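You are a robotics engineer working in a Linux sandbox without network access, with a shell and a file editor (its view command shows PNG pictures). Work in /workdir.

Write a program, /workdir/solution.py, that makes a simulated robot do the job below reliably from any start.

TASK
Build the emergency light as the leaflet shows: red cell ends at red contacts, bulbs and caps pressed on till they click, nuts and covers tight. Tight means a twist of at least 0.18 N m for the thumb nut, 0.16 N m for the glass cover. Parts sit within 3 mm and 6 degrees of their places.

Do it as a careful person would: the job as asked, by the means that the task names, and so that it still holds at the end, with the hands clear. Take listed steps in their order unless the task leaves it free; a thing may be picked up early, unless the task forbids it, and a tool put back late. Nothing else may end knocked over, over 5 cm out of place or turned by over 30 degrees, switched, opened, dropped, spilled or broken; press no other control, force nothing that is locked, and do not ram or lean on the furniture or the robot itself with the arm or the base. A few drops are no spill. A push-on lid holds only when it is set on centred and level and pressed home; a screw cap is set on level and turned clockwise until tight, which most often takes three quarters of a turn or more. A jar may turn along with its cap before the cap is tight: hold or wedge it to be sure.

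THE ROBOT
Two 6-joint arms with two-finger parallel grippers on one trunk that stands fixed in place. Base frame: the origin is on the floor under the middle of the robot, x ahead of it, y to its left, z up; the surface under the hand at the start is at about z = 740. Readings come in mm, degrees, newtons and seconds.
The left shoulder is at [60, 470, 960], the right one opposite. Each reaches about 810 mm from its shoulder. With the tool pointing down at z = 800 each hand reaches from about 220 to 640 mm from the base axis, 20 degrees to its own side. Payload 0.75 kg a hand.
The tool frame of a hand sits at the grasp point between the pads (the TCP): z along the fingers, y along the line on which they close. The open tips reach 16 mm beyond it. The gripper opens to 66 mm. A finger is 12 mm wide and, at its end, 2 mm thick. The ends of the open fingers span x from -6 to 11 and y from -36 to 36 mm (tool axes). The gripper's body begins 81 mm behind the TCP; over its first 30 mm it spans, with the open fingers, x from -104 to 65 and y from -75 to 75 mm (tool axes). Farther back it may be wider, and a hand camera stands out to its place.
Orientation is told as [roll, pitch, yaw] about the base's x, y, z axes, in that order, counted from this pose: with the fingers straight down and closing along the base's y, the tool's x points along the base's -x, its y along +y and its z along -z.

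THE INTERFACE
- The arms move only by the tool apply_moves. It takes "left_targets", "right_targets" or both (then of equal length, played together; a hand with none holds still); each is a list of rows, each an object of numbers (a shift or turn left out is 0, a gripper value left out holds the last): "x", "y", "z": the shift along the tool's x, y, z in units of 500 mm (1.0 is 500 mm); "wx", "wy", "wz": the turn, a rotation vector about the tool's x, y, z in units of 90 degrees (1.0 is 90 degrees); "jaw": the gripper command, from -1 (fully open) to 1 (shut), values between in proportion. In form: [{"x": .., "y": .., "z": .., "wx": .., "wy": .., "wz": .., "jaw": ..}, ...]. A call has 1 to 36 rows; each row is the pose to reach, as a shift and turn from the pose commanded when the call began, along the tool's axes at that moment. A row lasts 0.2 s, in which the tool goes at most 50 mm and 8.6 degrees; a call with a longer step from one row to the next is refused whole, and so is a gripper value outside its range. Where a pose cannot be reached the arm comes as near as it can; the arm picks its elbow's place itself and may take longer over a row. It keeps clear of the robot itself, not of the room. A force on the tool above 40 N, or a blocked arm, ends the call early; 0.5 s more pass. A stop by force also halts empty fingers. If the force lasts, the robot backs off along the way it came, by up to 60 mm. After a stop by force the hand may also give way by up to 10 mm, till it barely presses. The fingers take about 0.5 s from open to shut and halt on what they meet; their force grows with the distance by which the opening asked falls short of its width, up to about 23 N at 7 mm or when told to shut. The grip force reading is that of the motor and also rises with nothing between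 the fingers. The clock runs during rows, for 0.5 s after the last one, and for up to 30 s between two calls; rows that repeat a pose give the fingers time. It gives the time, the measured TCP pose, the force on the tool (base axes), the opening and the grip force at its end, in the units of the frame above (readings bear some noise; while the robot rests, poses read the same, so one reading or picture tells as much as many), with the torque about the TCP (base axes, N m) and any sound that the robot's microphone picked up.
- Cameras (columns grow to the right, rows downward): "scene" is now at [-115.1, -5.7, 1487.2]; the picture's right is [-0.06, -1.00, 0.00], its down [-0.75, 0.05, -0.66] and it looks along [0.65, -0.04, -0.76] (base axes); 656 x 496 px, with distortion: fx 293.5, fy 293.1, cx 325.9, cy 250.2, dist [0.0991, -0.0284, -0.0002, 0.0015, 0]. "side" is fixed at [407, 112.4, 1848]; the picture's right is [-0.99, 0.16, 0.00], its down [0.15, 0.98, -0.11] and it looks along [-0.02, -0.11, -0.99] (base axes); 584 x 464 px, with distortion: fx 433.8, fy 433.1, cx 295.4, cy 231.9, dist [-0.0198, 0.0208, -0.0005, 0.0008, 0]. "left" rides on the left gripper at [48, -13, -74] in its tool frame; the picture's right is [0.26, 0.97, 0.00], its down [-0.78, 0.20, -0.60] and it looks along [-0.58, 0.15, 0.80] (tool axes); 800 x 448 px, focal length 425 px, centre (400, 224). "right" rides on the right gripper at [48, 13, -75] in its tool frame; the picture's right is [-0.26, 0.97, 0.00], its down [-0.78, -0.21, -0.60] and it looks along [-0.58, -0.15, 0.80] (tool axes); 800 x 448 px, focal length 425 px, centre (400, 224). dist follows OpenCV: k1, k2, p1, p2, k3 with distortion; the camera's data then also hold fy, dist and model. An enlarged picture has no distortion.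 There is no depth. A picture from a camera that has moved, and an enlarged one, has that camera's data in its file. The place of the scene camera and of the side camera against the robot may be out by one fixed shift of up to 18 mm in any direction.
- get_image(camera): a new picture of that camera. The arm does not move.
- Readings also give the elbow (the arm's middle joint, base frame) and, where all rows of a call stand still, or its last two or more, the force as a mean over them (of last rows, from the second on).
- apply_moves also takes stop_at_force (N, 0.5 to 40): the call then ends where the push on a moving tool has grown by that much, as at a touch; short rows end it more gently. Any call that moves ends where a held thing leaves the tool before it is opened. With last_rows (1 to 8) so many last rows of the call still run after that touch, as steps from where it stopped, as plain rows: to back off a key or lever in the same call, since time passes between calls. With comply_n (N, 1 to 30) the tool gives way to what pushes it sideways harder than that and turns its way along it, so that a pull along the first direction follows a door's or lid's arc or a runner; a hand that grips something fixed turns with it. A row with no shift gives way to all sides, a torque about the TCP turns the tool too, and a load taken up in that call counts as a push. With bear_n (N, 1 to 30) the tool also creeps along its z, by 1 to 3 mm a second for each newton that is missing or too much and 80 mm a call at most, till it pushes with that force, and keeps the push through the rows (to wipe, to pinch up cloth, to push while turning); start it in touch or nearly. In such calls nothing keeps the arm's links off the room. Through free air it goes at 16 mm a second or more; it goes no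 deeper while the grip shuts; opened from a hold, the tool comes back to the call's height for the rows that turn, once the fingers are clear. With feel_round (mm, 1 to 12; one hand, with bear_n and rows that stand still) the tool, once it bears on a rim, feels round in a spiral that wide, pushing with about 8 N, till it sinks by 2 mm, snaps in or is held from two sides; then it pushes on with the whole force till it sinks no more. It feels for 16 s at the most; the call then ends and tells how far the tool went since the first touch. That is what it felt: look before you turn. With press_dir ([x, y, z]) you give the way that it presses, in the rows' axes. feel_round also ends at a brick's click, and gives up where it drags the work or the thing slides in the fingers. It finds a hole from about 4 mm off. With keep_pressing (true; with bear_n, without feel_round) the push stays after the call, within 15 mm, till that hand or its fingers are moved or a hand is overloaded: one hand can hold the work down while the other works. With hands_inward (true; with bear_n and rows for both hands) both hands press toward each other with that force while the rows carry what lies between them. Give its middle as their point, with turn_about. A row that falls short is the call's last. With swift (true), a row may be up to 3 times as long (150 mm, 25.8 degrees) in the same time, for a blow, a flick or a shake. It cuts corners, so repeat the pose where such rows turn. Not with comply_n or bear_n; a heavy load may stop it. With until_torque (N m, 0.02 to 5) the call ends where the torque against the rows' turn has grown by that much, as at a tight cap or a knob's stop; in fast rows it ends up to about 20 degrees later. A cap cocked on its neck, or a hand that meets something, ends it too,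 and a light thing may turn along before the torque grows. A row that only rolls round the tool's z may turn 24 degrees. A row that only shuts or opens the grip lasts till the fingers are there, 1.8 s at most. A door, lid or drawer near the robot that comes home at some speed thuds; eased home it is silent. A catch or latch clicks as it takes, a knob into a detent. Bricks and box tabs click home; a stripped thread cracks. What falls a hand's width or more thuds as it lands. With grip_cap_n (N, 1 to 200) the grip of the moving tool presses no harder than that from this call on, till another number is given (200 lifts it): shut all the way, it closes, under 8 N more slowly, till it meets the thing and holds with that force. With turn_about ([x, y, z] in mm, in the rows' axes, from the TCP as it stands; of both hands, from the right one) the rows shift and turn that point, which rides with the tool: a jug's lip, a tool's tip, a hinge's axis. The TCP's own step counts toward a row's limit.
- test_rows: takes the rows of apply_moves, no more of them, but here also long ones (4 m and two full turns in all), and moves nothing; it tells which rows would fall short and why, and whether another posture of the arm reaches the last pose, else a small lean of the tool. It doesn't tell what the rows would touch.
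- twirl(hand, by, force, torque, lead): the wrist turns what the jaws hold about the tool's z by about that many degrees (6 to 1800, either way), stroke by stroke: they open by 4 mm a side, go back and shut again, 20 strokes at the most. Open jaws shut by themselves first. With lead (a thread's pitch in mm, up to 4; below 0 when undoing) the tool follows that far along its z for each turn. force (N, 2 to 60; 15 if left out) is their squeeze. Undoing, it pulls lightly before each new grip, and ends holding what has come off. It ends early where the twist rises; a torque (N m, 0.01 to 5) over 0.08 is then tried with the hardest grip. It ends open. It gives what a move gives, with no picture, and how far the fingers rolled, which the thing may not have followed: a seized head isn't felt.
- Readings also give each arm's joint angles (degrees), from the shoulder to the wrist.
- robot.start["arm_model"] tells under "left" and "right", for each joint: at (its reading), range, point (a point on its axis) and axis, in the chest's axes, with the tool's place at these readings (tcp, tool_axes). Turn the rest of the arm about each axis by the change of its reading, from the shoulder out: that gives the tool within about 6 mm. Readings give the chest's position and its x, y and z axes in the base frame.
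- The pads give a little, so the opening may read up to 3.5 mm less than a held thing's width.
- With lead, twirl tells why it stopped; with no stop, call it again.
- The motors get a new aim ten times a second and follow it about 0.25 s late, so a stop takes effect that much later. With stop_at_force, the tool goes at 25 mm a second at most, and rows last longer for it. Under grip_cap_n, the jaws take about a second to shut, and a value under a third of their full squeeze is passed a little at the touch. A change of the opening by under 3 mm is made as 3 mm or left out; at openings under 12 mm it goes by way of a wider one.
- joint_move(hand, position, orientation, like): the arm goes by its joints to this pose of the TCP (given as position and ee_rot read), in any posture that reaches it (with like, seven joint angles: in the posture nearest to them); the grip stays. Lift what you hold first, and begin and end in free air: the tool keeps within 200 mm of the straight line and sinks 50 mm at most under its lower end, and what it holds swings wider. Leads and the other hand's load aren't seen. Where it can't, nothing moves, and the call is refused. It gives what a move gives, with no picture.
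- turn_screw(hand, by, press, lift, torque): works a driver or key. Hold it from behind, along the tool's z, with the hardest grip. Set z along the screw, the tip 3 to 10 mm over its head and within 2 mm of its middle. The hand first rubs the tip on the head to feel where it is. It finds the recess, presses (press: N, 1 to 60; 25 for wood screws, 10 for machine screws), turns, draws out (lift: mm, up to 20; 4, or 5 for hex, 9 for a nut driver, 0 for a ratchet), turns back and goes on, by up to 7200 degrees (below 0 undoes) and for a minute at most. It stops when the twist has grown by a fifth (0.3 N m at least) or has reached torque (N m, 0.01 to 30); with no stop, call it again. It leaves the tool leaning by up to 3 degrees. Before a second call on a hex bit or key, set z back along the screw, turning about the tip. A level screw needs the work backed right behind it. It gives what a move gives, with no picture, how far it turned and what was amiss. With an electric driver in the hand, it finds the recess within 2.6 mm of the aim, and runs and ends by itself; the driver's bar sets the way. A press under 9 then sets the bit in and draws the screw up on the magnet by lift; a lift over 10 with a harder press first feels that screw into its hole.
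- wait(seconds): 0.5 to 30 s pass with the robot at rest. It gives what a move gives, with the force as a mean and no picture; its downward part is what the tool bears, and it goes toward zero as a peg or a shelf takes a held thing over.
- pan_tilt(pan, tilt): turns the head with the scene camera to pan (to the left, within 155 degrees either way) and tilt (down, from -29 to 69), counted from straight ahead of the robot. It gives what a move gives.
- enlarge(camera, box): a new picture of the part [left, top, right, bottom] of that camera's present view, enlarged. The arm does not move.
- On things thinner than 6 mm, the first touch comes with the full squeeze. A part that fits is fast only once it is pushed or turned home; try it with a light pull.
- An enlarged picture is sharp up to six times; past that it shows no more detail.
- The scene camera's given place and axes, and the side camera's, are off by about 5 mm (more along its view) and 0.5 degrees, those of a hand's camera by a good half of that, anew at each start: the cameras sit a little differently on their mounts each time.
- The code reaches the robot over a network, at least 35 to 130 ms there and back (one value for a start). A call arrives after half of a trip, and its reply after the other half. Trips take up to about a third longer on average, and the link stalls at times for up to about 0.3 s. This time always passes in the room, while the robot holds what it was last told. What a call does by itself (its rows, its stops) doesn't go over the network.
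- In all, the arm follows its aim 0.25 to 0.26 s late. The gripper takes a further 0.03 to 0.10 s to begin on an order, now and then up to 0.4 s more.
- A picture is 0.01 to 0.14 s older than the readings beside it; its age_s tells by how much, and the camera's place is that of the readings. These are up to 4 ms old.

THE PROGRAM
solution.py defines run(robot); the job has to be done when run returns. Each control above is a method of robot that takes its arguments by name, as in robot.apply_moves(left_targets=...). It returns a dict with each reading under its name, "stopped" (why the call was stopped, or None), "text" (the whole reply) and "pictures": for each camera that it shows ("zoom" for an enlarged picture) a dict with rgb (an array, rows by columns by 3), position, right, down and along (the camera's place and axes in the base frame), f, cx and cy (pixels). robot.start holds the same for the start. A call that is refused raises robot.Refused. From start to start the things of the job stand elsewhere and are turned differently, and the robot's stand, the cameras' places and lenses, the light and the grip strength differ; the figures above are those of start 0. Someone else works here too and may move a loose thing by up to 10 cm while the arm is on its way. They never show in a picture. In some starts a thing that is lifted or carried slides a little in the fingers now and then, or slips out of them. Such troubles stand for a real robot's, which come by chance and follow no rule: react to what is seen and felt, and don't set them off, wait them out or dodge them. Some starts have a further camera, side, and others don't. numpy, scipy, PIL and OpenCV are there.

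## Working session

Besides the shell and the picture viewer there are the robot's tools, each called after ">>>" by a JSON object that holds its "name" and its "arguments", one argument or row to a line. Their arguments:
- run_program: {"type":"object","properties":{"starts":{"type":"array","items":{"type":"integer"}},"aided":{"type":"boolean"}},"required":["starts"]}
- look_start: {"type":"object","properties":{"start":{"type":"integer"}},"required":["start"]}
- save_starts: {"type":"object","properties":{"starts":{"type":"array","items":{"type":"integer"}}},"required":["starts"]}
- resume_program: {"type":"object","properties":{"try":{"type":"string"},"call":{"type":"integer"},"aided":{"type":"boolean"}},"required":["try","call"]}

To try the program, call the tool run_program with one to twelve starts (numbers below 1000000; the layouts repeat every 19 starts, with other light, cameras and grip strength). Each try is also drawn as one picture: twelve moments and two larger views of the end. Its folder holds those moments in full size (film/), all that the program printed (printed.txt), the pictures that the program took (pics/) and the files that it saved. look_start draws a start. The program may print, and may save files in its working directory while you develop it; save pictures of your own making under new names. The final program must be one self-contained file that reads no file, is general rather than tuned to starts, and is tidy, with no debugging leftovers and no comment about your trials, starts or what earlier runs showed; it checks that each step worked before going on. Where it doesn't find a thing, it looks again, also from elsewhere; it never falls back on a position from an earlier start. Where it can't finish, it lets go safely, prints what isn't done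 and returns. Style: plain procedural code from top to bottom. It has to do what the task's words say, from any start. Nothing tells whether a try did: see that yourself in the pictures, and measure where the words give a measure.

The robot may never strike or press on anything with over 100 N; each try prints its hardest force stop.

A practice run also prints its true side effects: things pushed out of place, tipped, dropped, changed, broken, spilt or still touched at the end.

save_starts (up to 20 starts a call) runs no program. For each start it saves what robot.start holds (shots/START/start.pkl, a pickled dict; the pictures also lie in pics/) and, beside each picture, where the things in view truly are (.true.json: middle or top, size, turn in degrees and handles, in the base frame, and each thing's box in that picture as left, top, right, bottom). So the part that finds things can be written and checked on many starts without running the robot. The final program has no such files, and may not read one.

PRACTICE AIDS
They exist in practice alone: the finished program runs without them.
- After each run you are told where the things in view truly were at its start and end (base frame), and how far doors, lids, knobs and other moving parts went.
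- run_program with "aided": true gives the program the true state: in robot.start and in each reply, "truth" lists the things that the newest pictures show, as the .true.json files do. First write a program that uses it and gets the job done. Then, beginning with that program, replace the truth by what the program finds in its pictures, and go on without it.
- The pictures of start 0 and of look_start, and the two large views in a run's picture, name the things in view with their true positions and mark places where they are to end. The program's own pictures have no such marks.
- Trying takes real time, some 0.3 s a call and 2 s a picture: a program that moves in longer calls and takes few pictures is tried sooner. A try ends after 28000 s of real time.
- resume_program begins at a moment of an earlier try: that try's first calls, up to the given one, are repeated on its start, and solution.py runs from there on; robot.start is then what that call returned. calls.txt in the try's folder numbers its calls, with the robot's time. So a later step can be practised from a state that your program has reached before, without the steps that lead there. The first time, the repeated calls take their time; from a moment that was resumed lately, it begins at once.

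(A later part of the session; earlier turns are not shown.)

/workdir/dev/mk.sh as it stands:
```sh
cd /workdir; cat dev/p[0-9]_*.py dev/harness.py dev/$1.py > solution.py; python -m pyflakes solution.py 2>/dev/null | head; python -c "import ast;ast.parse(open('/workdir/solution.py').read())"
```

```bash
cd /workdir && cat dev/p8_handle.py dev/p9_job.py; cat dev/dv.py dev/jl.py
```

```text
# ---------------------------------------------------------------- taking and placing

# Heights of a thing's foot over its seat: where it is clear of all, where it meets its guides, and where it comes to rest.
HEIGHTS = {'cell': (48, 14.4, 0), 'surge module': (48, 4, 0), 'mains terminal': (48, 4, 0), 'charger module': (48, 4, 0),
           'front plate': (35, 16, 0), 'thumb nut': (35, 12, 6), 'green cap': (30, 6, 1), 'red cap': (30, 6, 1),
           'bulb': (40, 7, 1.5), 'reflector': (42, 10, 0), 'glass cover': (50, 10, 5)}
CLICKING = ('green cap', 'red cap', 'bulb')
TIGHT = {'thumb nut': 0.18, 'glass cover': 0.16}


def locate(view, thing, doubt):
    """Fits a thing that stands within so many millimetres of its noted place; gives its pose and the share of edges found."""
    kind, others = KINDS[thing['kind']], neighbours(thing, world['things'])
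    reach = doubt * view['f'] / np.linalg.norm(thing['pose'][:3, 3] - view['T'][:3, 3])
    yaws = (0,) if not kind['fold'] else (-7, 0, 7, 180) if thing['kind'] == 'cell' else (-4, 0, 4)
    tries = [shift_search(view, kind['solids'], T @ kind['model'], others, reach, reach / 16) for T in turned(thing['pose'], yaws)]
    spread = (8, 8, 3 if thing['kind'] == 'cell' else 0.7, 0.5, 0.5, 8)
    T, quality, _ = fit([view], kind['solids'], max(tries, key=lambda t: t[0])[1], others, spread, (12, 8, 5, 3))
    return T @ inverse(kind['model']), quality


def held_pose(hand):
    return tool(hand) @ arms[hand]['grip']


def check_hold(hand):
    """The opening of the fingers tells whether the thing is still between them."""
    arm = arms[hand]
    if not -5 < opening(hand) - arm['plan']['width'] < 3:
        raise Trouble(f"the {hand} hand has no proper hold of the {arm['held']['kind']}")


def check_grip(hand, view):
    """Fits the held thing to a view of the hand's camera, and notes how it sits in the fingers."""
    check_hold(hand)
    arm, thing = arms[hand], arms[hand]['held']
    thing['pose'] = held_pose(hand)
    pose, quality = refit([view], thing, world['things'], (2, 2, 1, 1.5, 1.5, 1.5), (14, 9, 5, 3), spacing=3.0)
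    note('in hand', quality, gap_between(inverse(tool(hand)) @ pose, arm['grip']), opening(hand))
    if quality > 0.4:
        thing['pose'], arm['grip'] = pose, inverse(tool(hand)) @ pose


def check_work(view):
    """Fits the housing, or the plate once it covers the housing, to a hand's view."""
    base = support()
    prior = levelled(base['pose'], TABLE_Z + base['seat'][2, 3])
    pose, quality = refit([view], base, world['things'], (6, 6, 2, 0.6, 0.6, 3), (16, 10, 6, 3), prior=prior)
    if quality < 0.6:
        trial = dict(base, pose=locate(view, base, 15)[0])
        pose, quality = max((pose, quality), refit([view], trial, [thing for thing in world['things'] if thing is not base], (6, 6, 2, 0.6, 0.6, 3), (10, 6, 3)),
                            key=lambda found: found[1])
    note('work', quality, gap_between(pose, base['pose']))
    if quality < 0.45:
        raise Trouble('the housing is not where it was')
    move_work(pose)


def look_at_work(hand):
    """One picture tells both where the housing is and how the thing sits in the fingers."""
    view = hand_view(hand)
    check_grip(hand, view)
    if arms[hand]['held']['kind'] != 'front plate':
        check_work(view)


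def rise(hand, height=LIFT):
    slide(hand, within_reach(hand, shifted(tool(hand), height * UP)))


def grasp(plan):
    """Looks at a thing from close by and closes the fingers on it. Gives False if it lies so differently that a new plan is due."""
    hand, thing, name = plan['hand'], plan['thing'], plan['thing']['kind']
    on_thing = inverse(thing['pose']) @ plan['pick']
    make_way(hand)
    go(hand, hover_over(plan['pick'], name), min(plan['gap'] + 20, 66))
    pose, quality = locate(hand_view(hand), thing, 18)
    change = gap_between(pose, thing['pose'])
    note('hover', name, quality, change)
    if quality < 0.45:
        if 'seat' not in thing:
            forget(thing)
        raise Trouble(f'the {name} is not where it was')
    thing['pose'] = levelled(pose)
    if np.linalg.norm(change[:2]) > 9 or abs(change[5]) > 15:
        return False
    T = thing['pose'] @ on_thing
    above = shifted(T, (KINDS[name]['height'] - GRIP_HEIGHT[name] + 12) * UP)
    slide(hand, above, plan['gap'])
    settle(hand, above, 2.0, 2)
    slide(hand, T)
    settle(hand, T, 1.8, 2)
    miss = gap_between(tool(hand), T)
    if np.linalg.norm(miss[:3]) > 5:
        raise Trouble(f'the fingers do not get round the {name}')
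    set_jaws(hand, 0)
    note('closed', opening(hand), plan['width'], miss, world['reading'][hand + '_gripper_force'])
    grip = shifted(inverse(plan['grip']), (inverse(tool(hand)) @ T)[:3, 3] * (1, 0, 1))
    arms[hand].update(held=thing, grip=grip, plan=plan, origin=tool(hand) @ grip)
    check_hold(hand)
    return True


def release(hand):
    """Opens the fingers a little and lifts them off the thing."""
    arm = arms[hand]
    thing, arm['held'] = arm['held'], None
    thing['pose'] = tool(hand) @ arm['grip']
    relax(hand)
    set_jaws(hand, min(arm['plan']['width'] + 7, 66))
    rise(hand, KINDS[thing['kind']]['height'] - GRIP_HEIGHT[thing['kind']] + 30)


def carry_to(hand, pose, **options):
    slide(hand, pose @ inverse(arms[hand]['grip']), **options)


def set_down(hand, pose):
    """Sets the held thing down on the table, or where it came from."""
    thing = arms[hand]['held']
    go(hand, within_reach(hand, shifted(pose, 35 * UP) @ inverse(arms[hand]['grip'])))
    check_grip(hand, hand_view(hand))
    carry_to(hand, shifted(pose, 7 * UP))
    carry_to(hand, shifted(pose, -1.5 * UP), stride=5, free=False)
    note('down', gap_between(held_pose(hand), pose))
    release(hand)
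    thing['pose'] = levelled(thing['pose'], pose[2, 3])


def set_in(hand, seat):
    """Lowers the held thing into its seat. If it stops on an edge, it is lifted and aimed anew, and in the end it feels its way."""
    name = arms[hand]['held']['kind']
    clear, entry, rest = HEIGHTS[name]
    go(hand, seat_pose(seat, clear) @ inverse(arms[hand]['grip']))
    look_at_work(hand)
    settle(hand, seat_pose(seat, clear - 5) @ inverse(arms[hand]['grip']), 4.0, 1)
    for attempt in range(6):
        carry_to(hand, seat_pose(seat, entry + 5))
        look_at_work(hand)
        settle(hand, seat_pose(seat, entry + 3) @ inverse(arms[hand]['grip']), 1.7 if attempt == 0 else 1.0, 2)
        before = gap_between(held_pose(hand), seat_pose(seat))
        carry_to(hand, seat_pose(seat, rest - 2.5), stride=5, free=False)
        note('in', attempt, before, gap_between(held_pose(hand), seat_pose(seat)), np.array(world['reading'][hand + '_wrist_force']))
        if attempt > 1 and not seated(hand, seat, rest):
            play(hand, [arms[hand]['aim']] * 3, bear_n=6, feel_round=4, press_dir=(-tool(hand)[2, :3]).tolist())
            note('felt', gap_between(held_pose(hand), seat_pose(seat)))
        if seated(hand, seat, rest):
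            return
    raise Trouble(f'the {name} does not go into its place')


def seated(hand, seat, rest):
    miss = gap_between(held_pose(hand), seat_pose(seat, rest))
    return miss[2] < 2.2 and np.linalg.norm(miss[:2]) < 5


def twist(hand):
    """The clockwise torque that the wrist keeps up, from three readings."""
    readings = [world['reading']] + [ask('wait', seconds=0.5) for _ in range(2)]
    return np.mean([reading[hand + '_torque'][2] for reading in readings])


def roll_left(hand):
    return 160 + SIDE[hand] * arms[hand]['aim'][5]


def grip_anew(hand, pose, back):
    """Opens the fingers, rolls them back and closes them again on the thing's axis."""
    set_jaws(hand, min(arms[hand]['plan']['width'] + 12, 66))
    roll(hand, -back, 23)
    T = levelled(pose, pose[2, 3]) @ level(0, 0, 0, heading(held_pose(hand)) - heading(pose)) @ inverse(arms[hand]['grip'])
    settle(hand, T, 2.0, 2)
    set_jaws(hand, 0)
    check_hold(hand)


def screw_on(hand, seat):
    """Turns a nut or a cover down its thread stroke by stroke, and then by small steps till the wrist's torque shows that it is tight."""
    name = arms[hand]['held']['kind']
    height, wanted = HEIGHTS[name][2], TIGHT[name] + 0.1
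    relax(hand)
    for stroke in range(int(1.2 * height / PITCH[name]) + 6):
        by, before = roll_left(hand), joints(hand)[5]
        stopped = roll(hand, by, 18, PITCH[name] * by / 360, until_torque=0.1)['stopped']
        height = max(height - PITCH[name] * abs(joints(hand)[5] - before) / 360, 0)
        note('stroke', stroke, joints(hand)[5], height, gap_between(held_pose(hand), seat_pose(seat))[:5], world['reading'][hand + '_torque'][2], bool(stopped))
        check_hold(hand)
        if stopped or world['reading'][hand + '_torque'][2] > 0.13:
            relax(hand)
            if roll_left(hand) < 70:
                grip_anew(hand, seat_pose(seat, height), 100)
            twists = [0.0]
            while twists[-1] < wanted and len(twists) - np.argmax(twists) < 6 and roll_left(hand) > 0:
                roll(hand, 5 if twists[-1] < 0.15 else 2.5, 5)
                twists.append(twist(hand))
            note('twists', np.array(twists) * 100, opening(hand))
            if max(twists) > TIGHT[name] + 0.05:
                return
        grip_anew(hand, seat_pose(seat, height), 320 - roll_left(hand))
    raise Trouble(f'the {name} does not get tight')


def press_home(hand, thing):
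    """Presses a cap or a bulb down with the shut fingertips, harder each time, till it clicks."""
    clicks, R = world['clicks'], tool(hand)[:3, :3]
    point = np.array([2.5 - np.clip(20 * R[2, 0], -4.5, 4.5), 0, 16])
    T = frame(R, thing['pose'][:3, 3] + (KINDS[thing['kind']]['height'] + 1) * UP - R @ point)
    slide(hand, shifted(T, 14 * UP), 0)
    slide(hand, shifted(T, 5 * UP), 0)
    settle(hand, shifted(T, 4 * UP), 1.5, 2)
    slide(hand, shifted(T, -1.5 * UP), stride=5, free=False)
    for force in (12, 21, 30):
        if world['clicks'] == clicks:
            bear_down(hand, point, force)
            note('press', force, gap_between(tool(hand), T)[:3], np.array(world['reading'][hand + '_wrist_force']), world['clicks'] - clicks)
    relax(hand)
    rise(hand, 30)
    set_jaws(hand, 55)
    return world['clicks'] > clicks


def check_seat(hand, thing):
    """Looks whether a thing sits in its place."""
    view = hand_view(hand)
    check_work(view)
    pose, quality = refit([view], thing, world['things'], (4, 4, 2, 4, 4, 5), (12, 8, 5, 3), spacing=3.0)
    note('seen', quality, gap_between(pose, thing['pose']))


def shift_work(plan):
    """Slides the housing over the table."""
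    hand = plan['hand']
    if grasp(plan):
        tow(hand, shifted(tool(hand), (plan['goal'] - held_pose(hand))[:3, 3] * (1, 1, 0)))
        note('towed', gap_between(held_pose(hand), plan['goal']))
        release(hand)
        move_work(levelled(support()['pose'], TABLE_Z + support()['seat'][2, 3]))
        check_work(hand_view(hand))


# ---------------------------------------------------------------- the job

ORDER = ('cell', 'surge module', 'mains terminal', 'charger module', 'front plate', 'thumb nut',
         'green cap', 'red cap', 'bulb', 'reflector', 'glass cover')


def install(plan):
    """Brings the held thing to its seat, makes it fast and checks it."""
    hand, thing, name = plan['hand'], plan['thing'], plan['thing']['kind']
    seat, clicks = inverse(seat_pose(np.eye(4))) @ plan['goal'], world['clicks']
    set_in(hand, seat)
    thing['seat'] = seat
    if name in TIGHT:
        screw_on(hand, seat)
    release(hand)
    thing['pose'] = seat_pose(seat)
    check_seat(hand, thing)
    if name in CLICKING and world['clicks'] == clicks and not (press_home(hand, thing) or press_home(hand, thing)):
        raise Trouble(f'the {name} has not clicked')


def choose(name):
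    """The next move for a kind of thing: to a seat, to a spot on the way there, or a slide of the housing towards the hands."""
    goals = [T for seat in free_seats(name) for T in alike(name, seat_pose(seat))]
    if min(seat_costs(name, goals).values()) > (1.8 if name in PITCH else 8) and support()['kind'] == 'front plate':
        plan = plan_shift(name)
        if plan['cost'] < np.inf:
            return dict(plan, shift=True)
    plan = cheapest(plan_carry(hand, thing, goals, name in PITCH) for hand in HANDS for thing in loose(name))
    if plan['cost'] > 7 and not plan.get('thing', {}).get('relayed'):
        plan = cheapest([plan, plan_relay(name, goals)])
    if plan['cost'] == np.inf:
        raise Trouble(f'the hands find no way to bring a {name} to its place')
    return plan


def advance(name):
    if not loose(name):
        search(name)
    plan = choose(name)
    hand = plan['hand']
    note('=====', name, hand, 'shift' if 'shift' in plan else 'relay' if 'relay' in plan else '', plan['cost'], np.degrees(np.arccos(-plan['grip'][2, 2])), plan['thing']['pose'][:2, 3], plan['goal'][:2, 3], joints_for(hand, plan['goal'] @ plan['grip']))
    if 'shift' in plan:
        shift_work(plan)
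    elif grasp(plan):
        rise(hand)
        check_grip(hand, hand_view(hand))
        if 'relay' in plan:
            set_down(hand, plan['goal'])
            plan['thing']['relayed'] = True
        else:
            install(plan)


def free_hands():
    """Puts back what a hand still holds and lifts the hands clear."""
    for hand in HANDS:
        arm = arms[hand]
        if arm['held'] and 'seat' not in arm['held'] and -5 < opening(hand) - arm['plan']['width'] < 3:
            rise(hand)
            set_down(hand, arm['origin'])
        elif arm['held']:
            release(hand)
        elif tool(hand)[2, 3] < 880:
            rise(hand)


def complete(name):
    """Fills all seats of one kind; after a setback it looks the table over and tries again."""
    setbacks = 0
    for _ in range(20):
        if not free_seats(name):
            return
        try:
            advance(name)
        except Trouble as trouble:
            setbacks += 1
            note('TROUBLE', trouble)
            if setbacks > 4:
                raise
            print(f'Trying again: {trouble}.')
            free_hands()
            survey()
    raise Trouble(f'the {name} keeps getting away')


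def run(robot):
    wake(robot)
    try:
        get_bearings()
        for name in ORDER:
            if name in ('cell', 'thumb nut'):
                survey()
            complete(name)
        print('The emergency light is built.')
    except Trouble as trouble:
        missing = [name for name in ORDER if free_seats(name)]
        print(f"Stopped: {trouble}. Not done: {', '.join(missing)}.")
        free_hands()
    for hand in HANDS:
        park(hand)
import pickle,glob,cv2,numpy as np,os
from PIL import Image
def load(f):
    p=pickle.load(open(f,'rb')); p['rgb']=cv2.imdecode(p['rgb'],1); p['file']=f; return p
def loadrun(d): return [load(f) for f in sorted(glob.glob(d+'/p*.pkl'))]
def sheet(ims,out,cols=3,scale=1.,labels=None):
    ims=[cv2.resize(np.ascontiguousarray(i),None,fx=scale,fy=scale,interpolation=cv2.INTER_AREA if scale<=1 else cv2.INTER_CUBIC) for i in ims]
    w=max(i.shape[1] for i in ims);h=max(i.shape[0] for i in ims); rows=-(-len(ims)//cols)
    M=np.zeros((h*rows,w*cols,3),np.uint8)
    for k,i in enumerate(ims):
        y,x=k//cols*h,k%cols*w; M[y:y+i.shape[0],x:x+i.shape[1]]=i
        cv2.putText(M,str(labels[k] if labels else k),(x+3,y+14),0,.5,(255,255,0),1,cv2.LINE_AA)
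    Image.fromarray(M).save(out)
def mkview(p):
    T=frame(np.c_[p['right'],p['down'],p['along']],p['position'])
    T[:3,:3]=Rot.from_matrix(T[:3,:3]).as_matrix()
    return dict(T=T,f=p['f'],c=np.array([p['cx'],p['cy']])-.5,tint=features(p['rgb']),rgb=p['rgb'],blind=[],margin=4)
def overlay(v,things,others=(),s=1,im=None):
    if im is None: im=cv2.resize(v['rgb'],None,fx=s,fy=s,interpolation=cv2.INTER_CUBIC)
    for k,(solids,T) in enumerate(things):
        pts,n,a,b,*_=visible_edges(v,solids,T,list(others)+things[:k]+things[k+1:],4.0)
        if not len(pts): continue
        u=project(v,carry(T,pts)); o,st=find_edges(v,u,n,a,b,3)
        for q,oo,ss in zip(u,o,st):
            cv2.circle(im,tuple(int(x) for x in ((q+.5)*s-.5)*16),14,(0,255,0) if abs(oo)<1.5 and ss>.15 else (255,0,255),-1,cv2.LINE_AA,4)
    for h in v['blind']: cv2.polylines(im,[(h*s).astype(np.int32)],True,(255,255,0))
    return im
def bundle(views,poses,groups,fn,P,free,reaches,prior=None,spread=(30,30,30,10,10,10)):
    """views[i] uses poses[groups[i]]"""
    P=dict(P); poses=dict(poses); P0=dict(P); keys=sorted(set(groups)); n=len(free); poses0=dict(poses)
    for reach in reaches:
        m=fn(P); data=[]
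        for v,g in zip(views,groups):
            T=poses[g]; pts,nr,a,b,rc=visible_edges(v,m,T,v.get('others',[]))
            if len(pts)<5: continue
            u=project(v,carry(T,pts)); o,st=find_edges(v,u,nr,a,b,reach)
            s=m[rc]; d=pts[:,:2]-s[:,1:3]; r=np.linalg.norm(d,axis=1); inner=(s[:,0]==1)&(abs(r-s[:,6])<abs(r-s[:,5]))
            uv=np.where(s[:,:1]==1,d/r[:,None],d/np.maximum(s[:,5:7],1e-6)); w=(pts[:,2]-s[:,3])/(s[:,4]-s[:,3])
            data.append((v,g,rc,uv,w,inner,nr,(u*nr).sum(1)+o,st))
        def res(d,m,T):
            v,g,rc,uv,w,inner,nr,at,st=d; s=m[rc]
            rad=np.where(s[:,:1]==1,np.where(inner,s[:,6],s[:,5])[:,None],s[:,5:7])
            pts=np.c_[s[:,1:3]+uv*rad,s[:,3]+w*(s[:,4]-s[:,3])]
            return (project(v,carry(T,pts))*nr).sum(1)-at
        for sc in np.geomspace(reach*.7,max(.6,reach*.2),3):
            m=fn(P); ms=[fn(dict(P,**{k:P[k]+.01})) for k in free]
            N=n+6*len(keys); H=np.diag(np.r_[np.full(n,.05),np.tile(np.array(spread,float)**-2,len(keys))]); gr=np.zeros(N); allr=[]
            for d in data:
                T=poses[d[1]]; r=res(d,m,T); allr.append(r[d[8]>.15])
                J=np.stack([res(d,mm,T) for mm in ms]+[res(d,m,nudged(T,.01*e)) for e in np.eye(6)],1); J=(J-r[:,None])/.01
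                w=d[8]/(1+(r/sc)**2)**2/sc**2; ix=np.r_[np.arange(n),n+6*keys.index(d[1])+np.arange(6)]
                H[np.ix_(ix,ix)]+=J.T*w@J; gr[ix]+=J.T*w@r
            x=-np.linalg.solve(H,gr)
            for k,dx in zip(free,x): P[k]+=dx
            for j,g in enumerate(keys): poses[g]=nudged(poses[g],x[n+6*j:n+6*j+6])
        print(reach,'mad %.3f'%np.median(abs(np.concatenate(allr))),end='; ')
    sd=np.sqrt(np.diag(np.linalg.inv(H)))
    print('\n'+', '.join(f'{k}={P[k]:.2f}'+('?' if s>.15 else '') for k,s in zip(free,sd)))
    return P,poses
exec(open('/workdir/dev/all1.py').read())
def logs(run): return [json.loads(l) for l in open(f'/workdir/runs/{run}/log.jsonl')]
def jtable(run,h,a,b):
    L=[d for d in logs(run) if 'r' in d and 'left_position' in d['r']]
    for d,e in zip(L,L[1:]):
        if a<=d['n']<=b and d['name']=='apply_moves':
            world['clicks']=0; take_reading(d['r']); q=joints(h); aim=np.array(e['aim'][h]); print(d['n'],'q',q,'lag',q-aim,'p',read_pose(h)[:3,3].round(1))
    print('play',play_of(h,q))
```

```bash
cd /workdir && sh dev/mk.sh full && wc -l solution.py
```

```text
1629 solution.py
```

>>> {"name": "run_program", "arguments": {
  "starts": [0,1,2,5]
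}}

```text
start 0: the program crashed; ended at 523 s after 299 calls; force stops 3, the hardest at 40 N; side effects: em lid is still touched; picture: runs/027_start0/film.png
truly, at the start (base frame, mm): emergency light housing middle [493.0, -6.0, 770.0], turned -102.0 degrees; battery cell middle [331.0, 426.0, 749.0], turned 174.0 degrees; battery cell middle [500.0, 296.0, 754.0], turned 0.0 degrees; battery cell middle [500.0, 254.0, 754.0], turned 0.0 degrees; battery cell middle [341.0, 189.0, 749.0], turned -2.0 degrees; charger module middle [246.0, 323.0, 754.0], turned -158.0 degrees; mains terminal middle [286.0, 251.0, 749.0], turned -81.0 degrees; surge module middle [566.0, 391.0, 752.0], turned 28.0 degrees; front plate middle [280.0, -9.0, 765.0], turned -88.0 degrees; spot reflector middle [345.0, -327.0, 757.0], turned -176.0 degrees; spot reflector middle [535.0, -324.0, 757.0], turned 98.0 degrees; thumb nut middle [269.0, 176.0, 752.0], turned 88.0 degrees; spot bulb middle [363.0, -193.0, 753.0], turned -20.0 degrees; glass cover middle [487.0, -219.0, 760.0], turned -73.0 degrees; thumb nut middle [325.0, 338.0, 752.0], turned 99.0 degrees; spot bulb middle [269.0, -227.0, 753.0], turned -85.0 degrees
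truly, at the end (base frame, mm): emergency light housing middle [492.0, -6.0, 770.0], turned -102.0 degrees; battery cell middle [496.0, 14.0, 761.0], turned -12.0 degrees; battery cell middle [509.0, 79.0, 761.0], turned -12.0 degrees; battery cell middle [489.0, -18.0, 761.0], turned 168.0 degrees; battery cell middle [502.0, 46.0, 761.0], turned 168.0 degrees; charger module middle [482.0, -50.0, 766.0], turned 78.0 degrees; mains terminal middle [450.0, -81.0, 761.0], turned -102.0 degrees; surge module middle [503.0, -92.0, 764.0], turned 78.0 degrees; front plate middle [484.0, 2.0, 822.0], turned -102.0 degrees; spot reflector middle [345.0, -327.0, 757.0], turned -176.0 degrees; spot reflector middle [535.0, -324.0, 757.0], turned 98.0 degrees; thumb nut middle [269.0, 176.0, 752.0], turned 88.0 degrees; spot bulb middle [363.0, -193.0, 753.0], turned -20.0 degrees; glass cover middle [487.0, -219.0, 760.0], turned -73.0 degrees; thumb nut middle [325.0, 338.0, 752.0], turned 99.0 degrees; spot bulb middle [269.0, -227.0, 753.0], turned -85.0 degrees
last):
  File "solution.py", line 1548, in complete
    advance(name)
    ~~~~~~~^^^^^^
  File "solution.py", line 1525, in advance
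    install(plan)
    ~~~~~~~^^^^^^
  File "solution.py", line 1484, in install
    set_in(hand, seat)
    ~~~~~~^^^^^^^^^^^^
  File "solution.py", line 1373, in set_in
    settle(hand, seat_pose(seat, entry + 3) @ inverse(arms[hand]['grip']), 1.7 if attempt == 0 else 1.0, 2)
    ~~~~~~^^^^^^^^^^^^^^^^^^^^^^^^^^^^^^^^^^^^^^^^^^^^^^^^^^^^^^^^^^^^^^^^^^^^^^^^^^^^^^^^^^^^^^^^^^^^^^^^^
  File "solution.py", line 241, in settle
    slide(hand, T)
    ~~~~~^^^^^^^^^
  File "solution.py", line 231, in slide
    raise Trouble(f'the {hand} hand was stopped')
<run_path>.Trouble: the left hand was stopped

During handling of the above exception, another exception occurred:

Traceback (most recent call last):
  File "solution.py", line 1567, in run
    complete(name)
    ~~~~~~~~^^^^^^
  File "solution.py", line 1627, in complete
    checkpoint(name.split()[0]); DEV['tag']=name; _complete(name)
                                                  ~~~~~~~~~^^^^^^
  File "solution.py", line 1555, in complete
    free_hands()
    ~~~~~~~~~~^^
  File "solution.py", line 1533, in free_hands
    rise(hand)
    ~~~~^^^^^^
  File "solution.py", line 1301, in rise
    slide(hand, within_reach(hand, shifted(tool(hand), height * UP)))
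    ~~~~~^^^^^^^^^^^^^^^^^^^^^^^^^^^^^^^^^^^^^^^^^^^^^^^^^^^^^^^^^^^^
  File "solution.py", line 231, in slide
    raise Trouble(f'the {hand} hand was stopped')
<run_path>.Trouble: the left hand was stopped

During handling of the above exception, another exception occurred:

Traceback (most recent call last):
  File "solution.py", line 1629, in run
    _run(Spy(robot)); note('END', _time.time()-DEV['t0'], _time.process_time())
    ~~~~^^^^^^^^^^^^
  File "solution.py", line 1572, in run
    free_hands()
    ~~~~~~~~~~^^
  File "solution.py", line 1533, in free_hands
    rise(hand)
    ~~~~^^^^^^
  File "solution.py", line 1301, in rise
    slide(hand, within_reach(hand, shifted(tool(hand), height * UP)))
    ~~~~~^^^^^^^^^^^^^^^^^^^^^^^^^^^^^^^^^^^^^^^^^^^^^^^^^^^^^^^^^^^^
  File "solution.py", line 231, in slide
    raise Trouble(f'the {hand} hand was stopped')
<run_path>.Trouble: the left hand was stopped

start 1: the program ran to its end; ended at 1300 s after 849 calls; force stops 0; side effects: none; picture: runs/027_start1/film.png
truly, at the start (base frame, mm): emergency light housing middle [478.0, 46.0, 770.0], turned -89.0 degrees; battery cell middle [683.0, 334.0, 749.0], turned -18.0 degrees; battery cell middle [564.0, 333.0, 749.0], turned -71.0 degrees; battery cell middle [483.0, 309.0, 754.0], turned 3.0 degrees; battery cell middle [607.0, 246.0, 749.0], turned -139.0 degrees; charger module middle [409.0, 254.0, 754.0], turned -24.0 degrees; mains terminal middle [330.0, 414.0, 749.0], turned -162.0 degrees; surge module middle [344.0, 474.0, 752.0], turned -78.0 degrees; front plate middle [285.0, 72.0, 765.0], turned -97.0 degrees; spot reflector middle [277.0, -319.0, 757.0], turned 168.0 degrees; spot reflector middle [494.0, -348.0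, 757.0], turned -72.0 degrees; thumb nut middle [321.0, 267.0, 752.0], turned -153.0 degrees; spot bulb middle [386.0, -156.0, 753.0], turned -83.0 degrees; glass cover middle [496.0, -169.0, 760.0], turned -69.0 degrees; thumb nut middle [238.0, 348.0, 752.0], turned -166.0 degrees; spot bulb middle [422.0, -253.0, 753.0], turned -129.0 degrees
truly, at the end (base frame, mm): emergency light housing middle [433.0, 3.0, 770.0], turned -89.0 degrees; battery cell middle [432.0, 23.0, 761.0], turned 1.0 degrees; battery cell middle [432.0, 56.0, 761.0], turned -179.0 degrees; battery cell middle [432.0, 89.0, 761.0], turned 1.0 degrees; battery cell middle [433.0, -9.0, 761.0], turned -179.0 degrees; charger module middle [434.0, -42.0, 766.0], turned -89.0 degrees; mains terminal middle [409.0, -80.0, 761.0], turned 91.0 degrees; surge module middle [462.0, -79.0, 764.0], turned -89.0 degrees; front plate middle [434.0, 2.0, 797.0], turned -89.0 degrees; spot reflector middle [434.0, 64.0, 805.0], turned -9.0 degrees; spot reflector middle [434.0, -60.0, 805.0], turned -105.0 degrees; thumb nut middle [431.0, 133.0, 800.0], turned 25.0 degrees; spot bulb middle [434.0, -60.0, 802.0], turned -82.0 degrees; glass cover middle [433.0, 64.0, 808.0], turned 148.0 degrees; thumb nut middle [435.0, -127.0, 800.0], turned -140.0 degrees; spot bulb middle [433.0, 64.0, 801.0], turned -83.0 degrees
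Trying again: the left hand was stopped.
Trying again: the right hand was stopped.
Trying again: the bulb has not clicked.
Trying again: the left hand was stopped.
The emergency light is built.

start 2: the program ran to its end; ended at 1148 s after 757 calls; force stops 2, the hardest at 40 N; side effects: none; picture: runs/027_start2/film.png
truly, at the start (base frame, mm): emergency light housing middle [456.0, 18.0, 770.0], turned -95.0 degrees; battery cell middle [540.0, 309.0, 749.0], turned -148.0 degrees; battery cell middle [449.0, 356.0, 754.0], turned -1.0 degrees; battery cell middle [448.0, 314.0, 754.0], turned -1.0 degrees; battery cell middle [558.0, 212.0, 749.0], turned 94.0 degrees; charger module middle [365.0, 413.0, 754.0], turned 173.0 degrees; mains terminal middle [350.0, 253.0, 749.0], turned 118.0 degrees; surge module middle [321.0, 354.0, 752.0], turned -98.0 degrees; front plate middle [245.0, 28.0, 765.0], turned -98.0 degrees; spot reflector middle [575.0, -169.0, 757.0], turned -129.0 degrees; spot reflector middle [281.0, -370.0, 757.0], turned 80.0 degrees; thumb nut middle [279.0, 228.0, 752.0], turned 68.0 degrees; spot bulb middle [388.0, -167.0, 753.0], turned -30.0 degrees; glass cover middle [402.0, -250.0, 760.0], turned 73.0 degrees; thumb nut middle [241.0, 357.0, 752.0], turned 114.0 degrees; spot bulb middle [286.0, -186.0, 753.0], turned -89.0 degrees
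truly, at the end (base frame, mm): emergency light housing middle [454.0, 20.0, 770.0], turned -96.0 degrees; battery cell middle [459.0, 72.0, 761.0], turned 174.0 degrees; battery cell middle [463.0, 105.0, 761.0], turned -6.0 degrees; battery cell middle [453.0, 6.0, 761.0], turned 174.0 degrees; battery cell middle [455.0, 40.0, 761.0], turned -6.0 degrees; charger module middle [448.0, -26.0, 766.0], turned 85.0 degrees; mains terminal middle [420.0, -60.0, 761.0], turned 84.0 degrees; surge module middle [473.0, -65.0, 764.0], turned 84.0 degrees; front plate middle [454.0, 21.0, 797.0], turned -96.0 degrees; spot reflector middle [448.0, -41.0, 805.0], turned -117.0 degrees; spot reflector middle [460.0, 83.0, 805.0], turned -86.0 degrees; thumb nut middle [467.0, 149.0, 800.0], turned 37.0 degrees; spot bulb middle [460.0, 83.0, 801.0], turned -5.0 degrees; glass cover middle [460.0, 83.0, 808.0], turned -61.0 degrees; thumb nut middle [440.0, -110.0, 800.0], turned 47.0 degrees; spot bulb middle [447.0, -41.0, 801.0], turned -94.0 degrees
Trying again: the green cap has not clicked.
The emergency light is built.

start 5: the program ran to its end; ended at 1220 s after 721 calls; force stops 0; side effects: none; picture: runs/027_start5/film.png
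truly, at the start (base frame, mm): emergency light housing middle [416.0, 4.0, 770.0], turned -90.0 degrees; battery cell middle [576.0, 342.0, 749.0], turned 63.0 degrees; battery cell middle [463.0, 289.0, 754.0], turned 9.0 degrees; battery cell middle [470.0, 248.0, 754.0], turned 9.0 degrees; battery cell middle [539.0, 232.0, 749.0], turned -73.0 degrees; charger module middle [324.0, 207.0, 754.0], turned 161.0 degrees; mains terminal middle [386.0, 259.0, 749.0], turned -8.0 degrees; surge module middle [249.0, 299.0, 752.0], turned -29.0 degrees; front plate middle [234.0, -50.0, 765.0], turned -97.0 degrees; spot reflector middle [265.0, -336.0, 757.0], turned 53.0 degrees; spot reflector middle [493.0, -322.0, 757.0], turned -40.0 degrees; thumb nut middle [324.0, 276.0, 752.0], turned -89.0 degrees; spot bulb middle [357.0, -222.0, 753.0], turned 70.0 degrees; glass cover middle [569.0, -231.0, 760.0], turned -31.0 degrees; thumb nut middle [344.0, 355.0, 752.0], turned -160.0 degrees; spot bulb middle [338.0, -297.0, 753.0], turned 144.0 degrees
truly, at the end (base frame, mm): emergency light housing middle [409.0, 5.0, 770.0], turned -88.0 degrees; battery cell middle [409.0, -8.0, 761.0], turned -178.0 degrees; battery cell middle [409.0, 25.0, 761.0], turned 2.0 degrees; battery cell middle [407.0, 90.0, 761.0], turned 2.0 degrees; battery cell middle [407.0, 57.0, 761.0], turned -179.0 degrees; charger module middle [411.0, -41.0, 766.0], turned 91.0 degrees; mains terminal middle [385.0, -79.0, 761.0], turned -88.0 degrees; surge module middle [439.0, -77.0, 764.0], turned -88.0 degrees; front plate middle [409.0, 6.0, 797.0], turned -88.0 degrees; spot reflector middle [408.0, 69.0, 805.0], turned -79.0 degrees; spot reflector middle [412.0, -56.0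, 805.0], turned -10.0 degrees; thumb nut middle [405.0, 135.0, 800.0], turned -110.0 degrees; spot bulb middle [407.0, 68.0, 802.0], turned 146.0 degrees; glass cover middle [407.0, 68.0, 808.0], turned -164.0 degrees; thumb nut middle [413.0, -125.0, 800.0], turned 119.0 degrees; spot bulb middle [411.0, -56.0, 801.0], turned 160.0 degrees
Trying again: the bulb has not clicked.
The emergency light is built.
```

```bash
cd /workdir && grep -v ' sight ' runs/027_start0/notes.txt | cut -c1-260
```

```text
43 t124 misfits [1.1 0.8 2.0 0.6 0.4 1.5 1.1 1.0 1.2 1.6 1.6 0.7 0.7 0.5 1.0 0.3 0.5 0.5 0.7 0.8 0.3 0.4 1.0 0.8 0.4 1.0 0.5 0.5 0.4 0.5 0.8] ([0.1 -0.0 0.1 0.0 -1.2 -1.1 0.2 0.2 2.0 6.7 -3.6 -5.5 0.1 -0.0 0.0] [-0.4 -0.2 0.3 1.4 -1.4 0.4 0.3 -0.8 0.5 2.4 1.1 
46 t124 survey work 0.94
46 t124 survey ((froate [283.0 -9.0] 0.85) (glaver [489.0 -219.0] 0.97) (glaver [621.0 -300.0] 0.96) (mainal [290.0 251.0] 0.96) (bululb [270.0 -226.0] 0.93) (surule [573.0 391.0] 0.91) (celell [343.0 188.0] 0.91) (bululb [365.0 -193.0] 0.90) (celell [507.0 25
46 t124 CHECKPOINT cell
46 t124 ===== cell left  3.60 8.00 [506.6 296.4] [513.6 77.9] [42.1 60.1 47.0 -4.4 67.1 33.1]
48 t136 hover cell 0.84 [-1.1 -0.9 0.9 -0.0 -0.0 -0.1]
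53 t142 closed 16.80 18 [-0.4 0.5 1.7 -0.1 -0.2 0.0] 22.60
55 t143 in hand 0.77 [0.4 0.1 -0.5 -0.0 -0.5 -0.2] 16.80
55 t143 route 3 16.60
59 t148 in hand 0.65 [-0.2 0.2 -0.2 0.1 -0.1 0.6] 16.80
59 t148 work 0.98 [-0.3 -0.4 0.4 0.3 0.0 0.1]
62 t150 in hand 0.50 [0.0 -0.4 -0.3 -0.0 -0.4 -0.4] 16.80
62 t150 work 0.90 [0.1 -0.3 -0.2 -0.1 -0.2 -0.1]
63 t153 in 0 [-0.0 1.2 18.9 0.3 -0.2 0.7] [1.4 -0.1 2.2 0.0 -0.0 0.1] [-17.1 15.6 10.8]
65 t154 in hand 0.47 [1.2 0.0 0.3 0.1 0.4 0.9] 16.80
65 t154 work 0.84 [0.1 0.1 -0.3 0.0 0.0 0.0]
68 t158 in 1 [-1.7 -1.5 17.3 -0.1 0.3 -0.1] [0.4 -1.8 3.5 -0.2 -0.1 0.1] [-12.9 10.0 8.7]
70 t159 in hand 0.46 [-0.7 0.1 -0.1 -0.0 -0.1 -0.3] 16.80
70 t159 work 0.87 [-0.1 0.0 0.2 0.0 -0.0 -0.0]
73 t163 in 2 [-0.3 -1.6 20.4 -0.4 -0.2 -0.2] [0.7 0.1 -0.5 0.0 -0.2 0.1] [-5.4 4.0 5.4]
77 t168 work 0.96 [-0.2 0.2 0.1 0.1 0.2 0.1]
77 t168 seen 0.95 [-0.7 0.4 -1.3 0.2 1.1 0.3]
77 t168 ===== cell left  4.36 16.00 [342.7 188.4] [506.5 45.2] [46.8 58.0 52.6 -11.1 58.0 -138.6]
77 t168 route 2 18.43
80 t171 hover cell 0.92 [1.6 0.8 -3.4 0.0 0.0 -1.1]
83 t175 closed 16.80 18 [0.2 0.3 0.6 -0.0 -0.2 -0.1] 23.10
85 t177 in hand 0.98 [0.4 -0.1 -0.2 0.1 -0.2 -0.2] 16.80
85 t177 route 2 15.58
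88 t184 in hand 0.92 [0.1 -0.1 -0.3 -0.0 0.2 0.2] 16.80
88 t184 work 0.91 [0.2 1.0 -0.1 -0.1 -0.2 -0.1]
90 t185 in hand 0.97 [0.1 0.0 -0.1 0.0 -0.0 -0.1] 16.80
90 t185 work 0.89 [-0.1 -0.1 0.2 -0.0 -0.0 -0.0]
91 t187 in 0 [-0.1 -1.2 18.4 -0.1 0.0 0.1] [-0.5 -0.3 -2.1 -0.1 -0.0 -0.0] [1.3 -1.5 5.2]
95 t191 work 0.91 [0.0 -0.3 -0.3 -0.1 -0.0 -0.0]
95 t191 seen 0.94 [0.3 -0.4 -0.6 0.0 0.1 -0.2]
95 t191 ===== cell left  5.27 24.00 [335.5 425.0] [500.0 13.5] [51.1 58.3 54.3 -20.0 51.3 -128.8]
95 t191 route 3 21.86
99 t200 hover cell 0.94 [0.1 0.9 -2.8 0.0 0.0 -1.9]
102 t204 closed 16.80 18 [-0.7 0.4 -0.8 -0.1 -0.0 -0.1] 23.10
104 t205 in hand 0.87 [0.1 -0.1 -0.4 -0.1 0.5 0.3] 16.80
104 t205 route 3 17.93
108 t214 in hand 0.84 [-0.0 -0.1 -0.3 -0.0 0.1 0.0] 16.80
108 t214 work 0.97 [-0.0 0.0 0.3 0.0 -0.0 -0.0]
111 t216 in hand 0.96 [0.0 0.0 -0.1 0.0 -0.1 -0.0] 16.80
111 t216 work 0.96 [-0.1 -0.0 -0.1 -0.0 0.2 -0.1]
114 t221 in 0 [-0.2 -1.8 19.5 -0.2 0.0 -0.1] [-1.5 0.7 -2.1 0.1 0.1 -0.1] [-14.2 15.8 7.6]
118 t225 work 0.98 [-0.1 0.2 -0.7 0.1 -0.1 0.0]
118 t225 seen 0.92 [-1.5 0.1 -0.8 0.1 0.6 -0.7]
118 t225 ===== cell left relay 13.05 0.00 [506.7 254.4] [400.0 280.0] [29.1 30.1 110.5 -0.0 40.6 0.4]
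118 t225 route 3 16.93
122 t250 hover cell 0.96 [-3.1 -0.4 2.1 -0.0 -0.0 -0.4]
126 t255 closed 16.80 18 [-0.2 -0.6 -1.2 0.0 -0.1 0.4] 22.70
128 t256 in hand 0.96 [-0.9 0.1 -0.6 0.0 0.0 0.0] 16.80
130 t258 in hand 0.95 [0.2 -0.2 -0.7 0.0 0.1 -0.0] 16.80
132 t261 down [-0.3 0.1 -0.4 -0.1 -0.1 0.1]
135 t265 ===== cell left  7.23 32.00 [399.7 280.1] [493.1 -18.6] [55.4 60.5 52.8 -30.6 47.8 -117.9]
137 t267 hover cell 0.88 [-1.6 1.4 -1.7 -0.0 -0.0 -0.3]
143 t275 closed 16.80 18 [0.6 0.1 -0.2 -0.0 -0.1 0.2] 22.70
145 t276 in hand 0.95 [0.3 -0.0 -0.6 0.0 -0.1 -0.0] 16.80
145 t276 route 3 23.38
149 t284 in hand 0.97 [0.0 -0.1 -0.3 -0.1 0.1 0.1] 16.80
149 t284 work 0.95 [0.1 -0.1 0.6 0.0 -0.0 0.1]
151 t286 in hand 0.97 [-0.1 -0.0 -0.0 -0.1 -0.2 0.1] 16.80
151 t286 work 0.95 [-0.1 0.1 0.2 0.1 0.0 -0.0]
152 t288 in 0 [-0.8 -0.1 19.0 0.3 0.3 0.1] [0.2 0.5 -2.3 0.3 0.1 -0.2] [-7.8 10.1 6.5]
156 t292 work 0.96 [0.0 -0.1 -0.4 -0.1 0.1 -0.0]
156 t292 seen 0.81 [0.8 0.0 -0.2 -0.0 -0.1 -0.1]
156 t292 CHECKPOINT surge
156 t292 ===== surge module left relay 6.55 8.00 [572.9 391.2] [400.0 -10.0] [55.8 57.4 54.0 -4.0 62.6 28.7]
156 t292 route 3 19.70
160 t301 hover surge module 0.90 [-2.3 -1.2 0.1 0.0 -0.0 -1.1]
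163 t304 closed 21.10 22 [-0.2 -0.8 -0.2 -0.1 -0.1 0.1] 23.20
165 t306 in hand 0.77 [0.0 0.3 -0.2 0.0 0.0 -0.1] 21.10
165 t306 route 3 15.44
169 t312 in hand 0.83 [0.1 -0.0 -0.2 0.2 -0.1 -0.1] 21.10
171 t315 down [-0.6 -0.2 -0.9 -0.1 -0.1 -0.0]
174 t320 ===== surge module right  2.73 8.00 [399.4 -10.2] [506.2 -92.9] [42.8 57.3 51.7 -8.5 67.6 56.3]
174 t320 route 3 20.88
177 t328 route 3 17.33
181 t336 hover surge module 0.87 [-0.4 -0.0 0.0 -0.0 -0.0 0.7]
184 t340 closed 21.10 22 [0.3 1.2 -0.5 0.1 0.0 -0.2] 23.10
186 t342 in hand 0.90 [-0.4 -0.4 0.3 -0.1 0.0 0.2] 21.10
186 t342 route 3 16.16
190 t346 in hand 0.92 [-0.1 -0.1 0.2 -0.0 -0.0 0.1] 21.10
190 t346 work 0.97 [0.5 0.0 0.2 -0.4 0.3 0.0]
192 t348 in hand 0.92 [0.1 -0.0 -0.1 0.1 0.1 -0.0] 21.10
192 t348 work 0.91 [0.0 0.1 0.1 0.1 0.1 -0.1]
195 t351 in 0 [-0.7 -2.1 6.0 -0.2 0.3 -0.2] [1.4 -0.5 -1.2 -0.1 0.0 0.2] [-8.1 -7.8 6.4]
199 t356 work 0.93 [-0.1 -0.3 -0.7 0.0 -0.1 0.1]
199 t356 seen 0.87 [0.3 0.5 0.2 0.1 -0.0 1.1]
199 t356 CHECKPOINT mains
199 t356 ===== mains terminal left relay 7.13 0.00 [290.5 251.3] [400.0 40.0] [51.5 54.3 60.5 -0.0 66.4 22.7]
202 t369 hover mains terminal 0.70 [-1.0 -1.8 0.3 -0.0 -0.0 -0.6]
205 t373 closed 35.00 36 [-0.5 -0.1 -1.8 -0.0 0.1 0.1] 23.10
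207 t374 in hand 0.95 [1.5 -0.6 0.3 0.3 0.9 -0.3] 35.00
209 t377 in hand 0.75 [0.6 -0.0 1.5 -0.3 -0.8 0.2] 35.00
211 t380 down [1.4 -2.0 4.0 -0.5 -0.3 0.2]
214 t384 ===== mains terminal right  3.57 16.00 [401.4 38.0] [453.8 -82.1] [50.1 48.5 70.7 -18.7 55.8 70.3]
215 t390 route 3 20.13
219 t399 hover mains terminal 0.85 [2.8 1.0 0.1 0.0 -0.0 0.3]
222 t403 closed 21.10 22 [0.8 -0.2 0.7 0.1 -0.1 0.0] 23.00
224 t405 in hand 0.89 [0.1 -0.3 -1.2 0.2 0.2 -0.1] 21.10
224 t405 route 3 16.60
228 t410 in hand 0.79 [0.2 0.1 -0.5 0.0 0.0 -0.0] 21.10
228 t410 work 0.96 [0.3 0.2 0.6 0.1 -0.2 0.0]
230 t412 in hand 0.76 [-0.0 0.1 -0.1 -0.0 -0.2 0.1] 21.10
230 t412 work 0.78 [-0.1 0.2 -0.1 0.0 0.1 0.1]
233 t415 in 0 [-0.9 -1.6 5.9 -0.3 0.3 0.2] [0.6 0.1 1.0 0.1 -0.1 -0.0] [-6.9 -7.4 8.0]
237 t419 work 0.95 [0.0 0.0 -0.1 0.0 -0.1 -0.1]
237 t419 seen 0.63 [0.9 0.0 0.4 -0.2 0.0 -0.1]
237 t419 CHECKPOINT charger
237 t419 ===== charger module left  8.36 32.00 [250.5 324.1] [487.0 -50.8] [57.6 67.1 37.6 -27.7 56.3 -120.9]
237 t419 route 3 24
242 t436 hover charger module 0.50 [-1.3 0.2 0.0 0.0 0.0 0.6]
246 t441 closed 17.00 18 [0.8 1.3 -0.5 0.3 -0.2 0.2] 23.00
248 t443 in hand 0.92 [0.0 -0.3 -0.4 0.4 0.6 0.1] 17.00
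248 t443 route 3 18.11
252 t449 in hand 0.60 [-0.7 -0.4 -0.1 -0.8 0.1 -0.1] 17.00
252 t449 work 0.92 [-0.7 -0.2 -0.0 0.2 -0.1 -0.1]
254 t451 in hand 0.66 [-0.0 -0.0 0.0 0.1 -0.0 -0.1] 17.00
254 t451 work 0.83 [0.3 0.2 0.0 -0.1 0.1 0.0]
257 t455 in 0 [-0.6 0.0 5.9 -0.0 0.0 0.2] [0.6 -0.4 5.4 -0.0 -0.5 -0.0] [-13.3 15.5 10.3]
259 t456 in hand 0.73 [0.0 0.0 0.0 -0.1 0.0 -0.0] 17.00
259 t456 work 0.85 [-0.1 -0.2 -0.4 0.1 -0.0 -0.0]
262 t460 in 1 [0.3 -0.0 5.9 0.1 -0.0 0.0] [0.7 -0.4 5.5 0.3 -0.2 -0.1] [-4.1 3.5 13.0]
264 t461 in hand 0.69 [-0.1 0.0 0.1 -0.0 -0.1 0.1] 17.00
264 t461 work 0.85 [0.0 0.2 0.2 -0.1 0.0 0.0]
267 t464 in 2 [0.6 -0.2 8.7 -0.0 -0.3 -0.1] [0.7 -0.3 5.2 0.1 -0.3 -0.1] [-18.3 28.4 10.3]
268 t471 felt [-0.2 -0.6 3.5 0.0 -1.0 0.6]
270 t472 in hand 0.69 [0.1 0.2 -0.1 0.2 0.2 0.6] 17.30
270 t472 work 0.87 [0.0 -0.0 0.2 0.1 -0.1 0.0]
273 t475 in 3 [-0.2 0.5 4.4 -0.0 -0.0 0.1] [-0.2 -0.7 2.2 0.2 -0.1 0.1] [-19.5 28.9 11.0]
274 t492 felt [-0.5 0.2 0.2 -0.9 -0.9 -0.6]
278 t496 work 0.95 [-1.2 0.4 0.0 0.1 -0.0 -0.1]
278 t496 seen 0.95 [-0.2 0.4 0.0 -0.2 -0.1 -0.1]
278 t496 CHECKPOINT front
278 t496 ===== front plate left  4.38 24.00 [283.2 -8.7] [494.5 -5.7] [52.5 59.4 44.8 -18.5 59.8 49.0]
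280 t503 hover front plate 0.87 [-0.2 -1.1 0.3 0.3 -0.0 0.2]
283 t507 closed 23.80 24 [0.7 0.1 -0.3 0.0 -0.1 -0.1] 23.50
285 t508 in hand 0.73 [-0.3 -0.4 0.2 -0.4 0.3 -0.0] 23.80
285 t508 route 2 19.20
288 t512 in hand 0.05 [-0.3 0.2 -0.4 -1.0 0.1 0.3] 23.80
291 t514 in hand 0.04 [-0.2 0.1 0.1 -0.0 -0.0 0.2] 23.80
294 t518 in 0 [-0.1 1.0 15.7 0.1 0.5 0.0] [1.7 -1.0 6.9 -0.2 -0.3 -0.0] [-11.0 11.6 10.0]
296 t519 in hand 0.04 [-0.1 0.1 0.0 -0.3 -0.0 0.2] 23.80
297 t520 TROUBLE the left hand was stopped
```

View /workdir/runs/027_start1/film.png

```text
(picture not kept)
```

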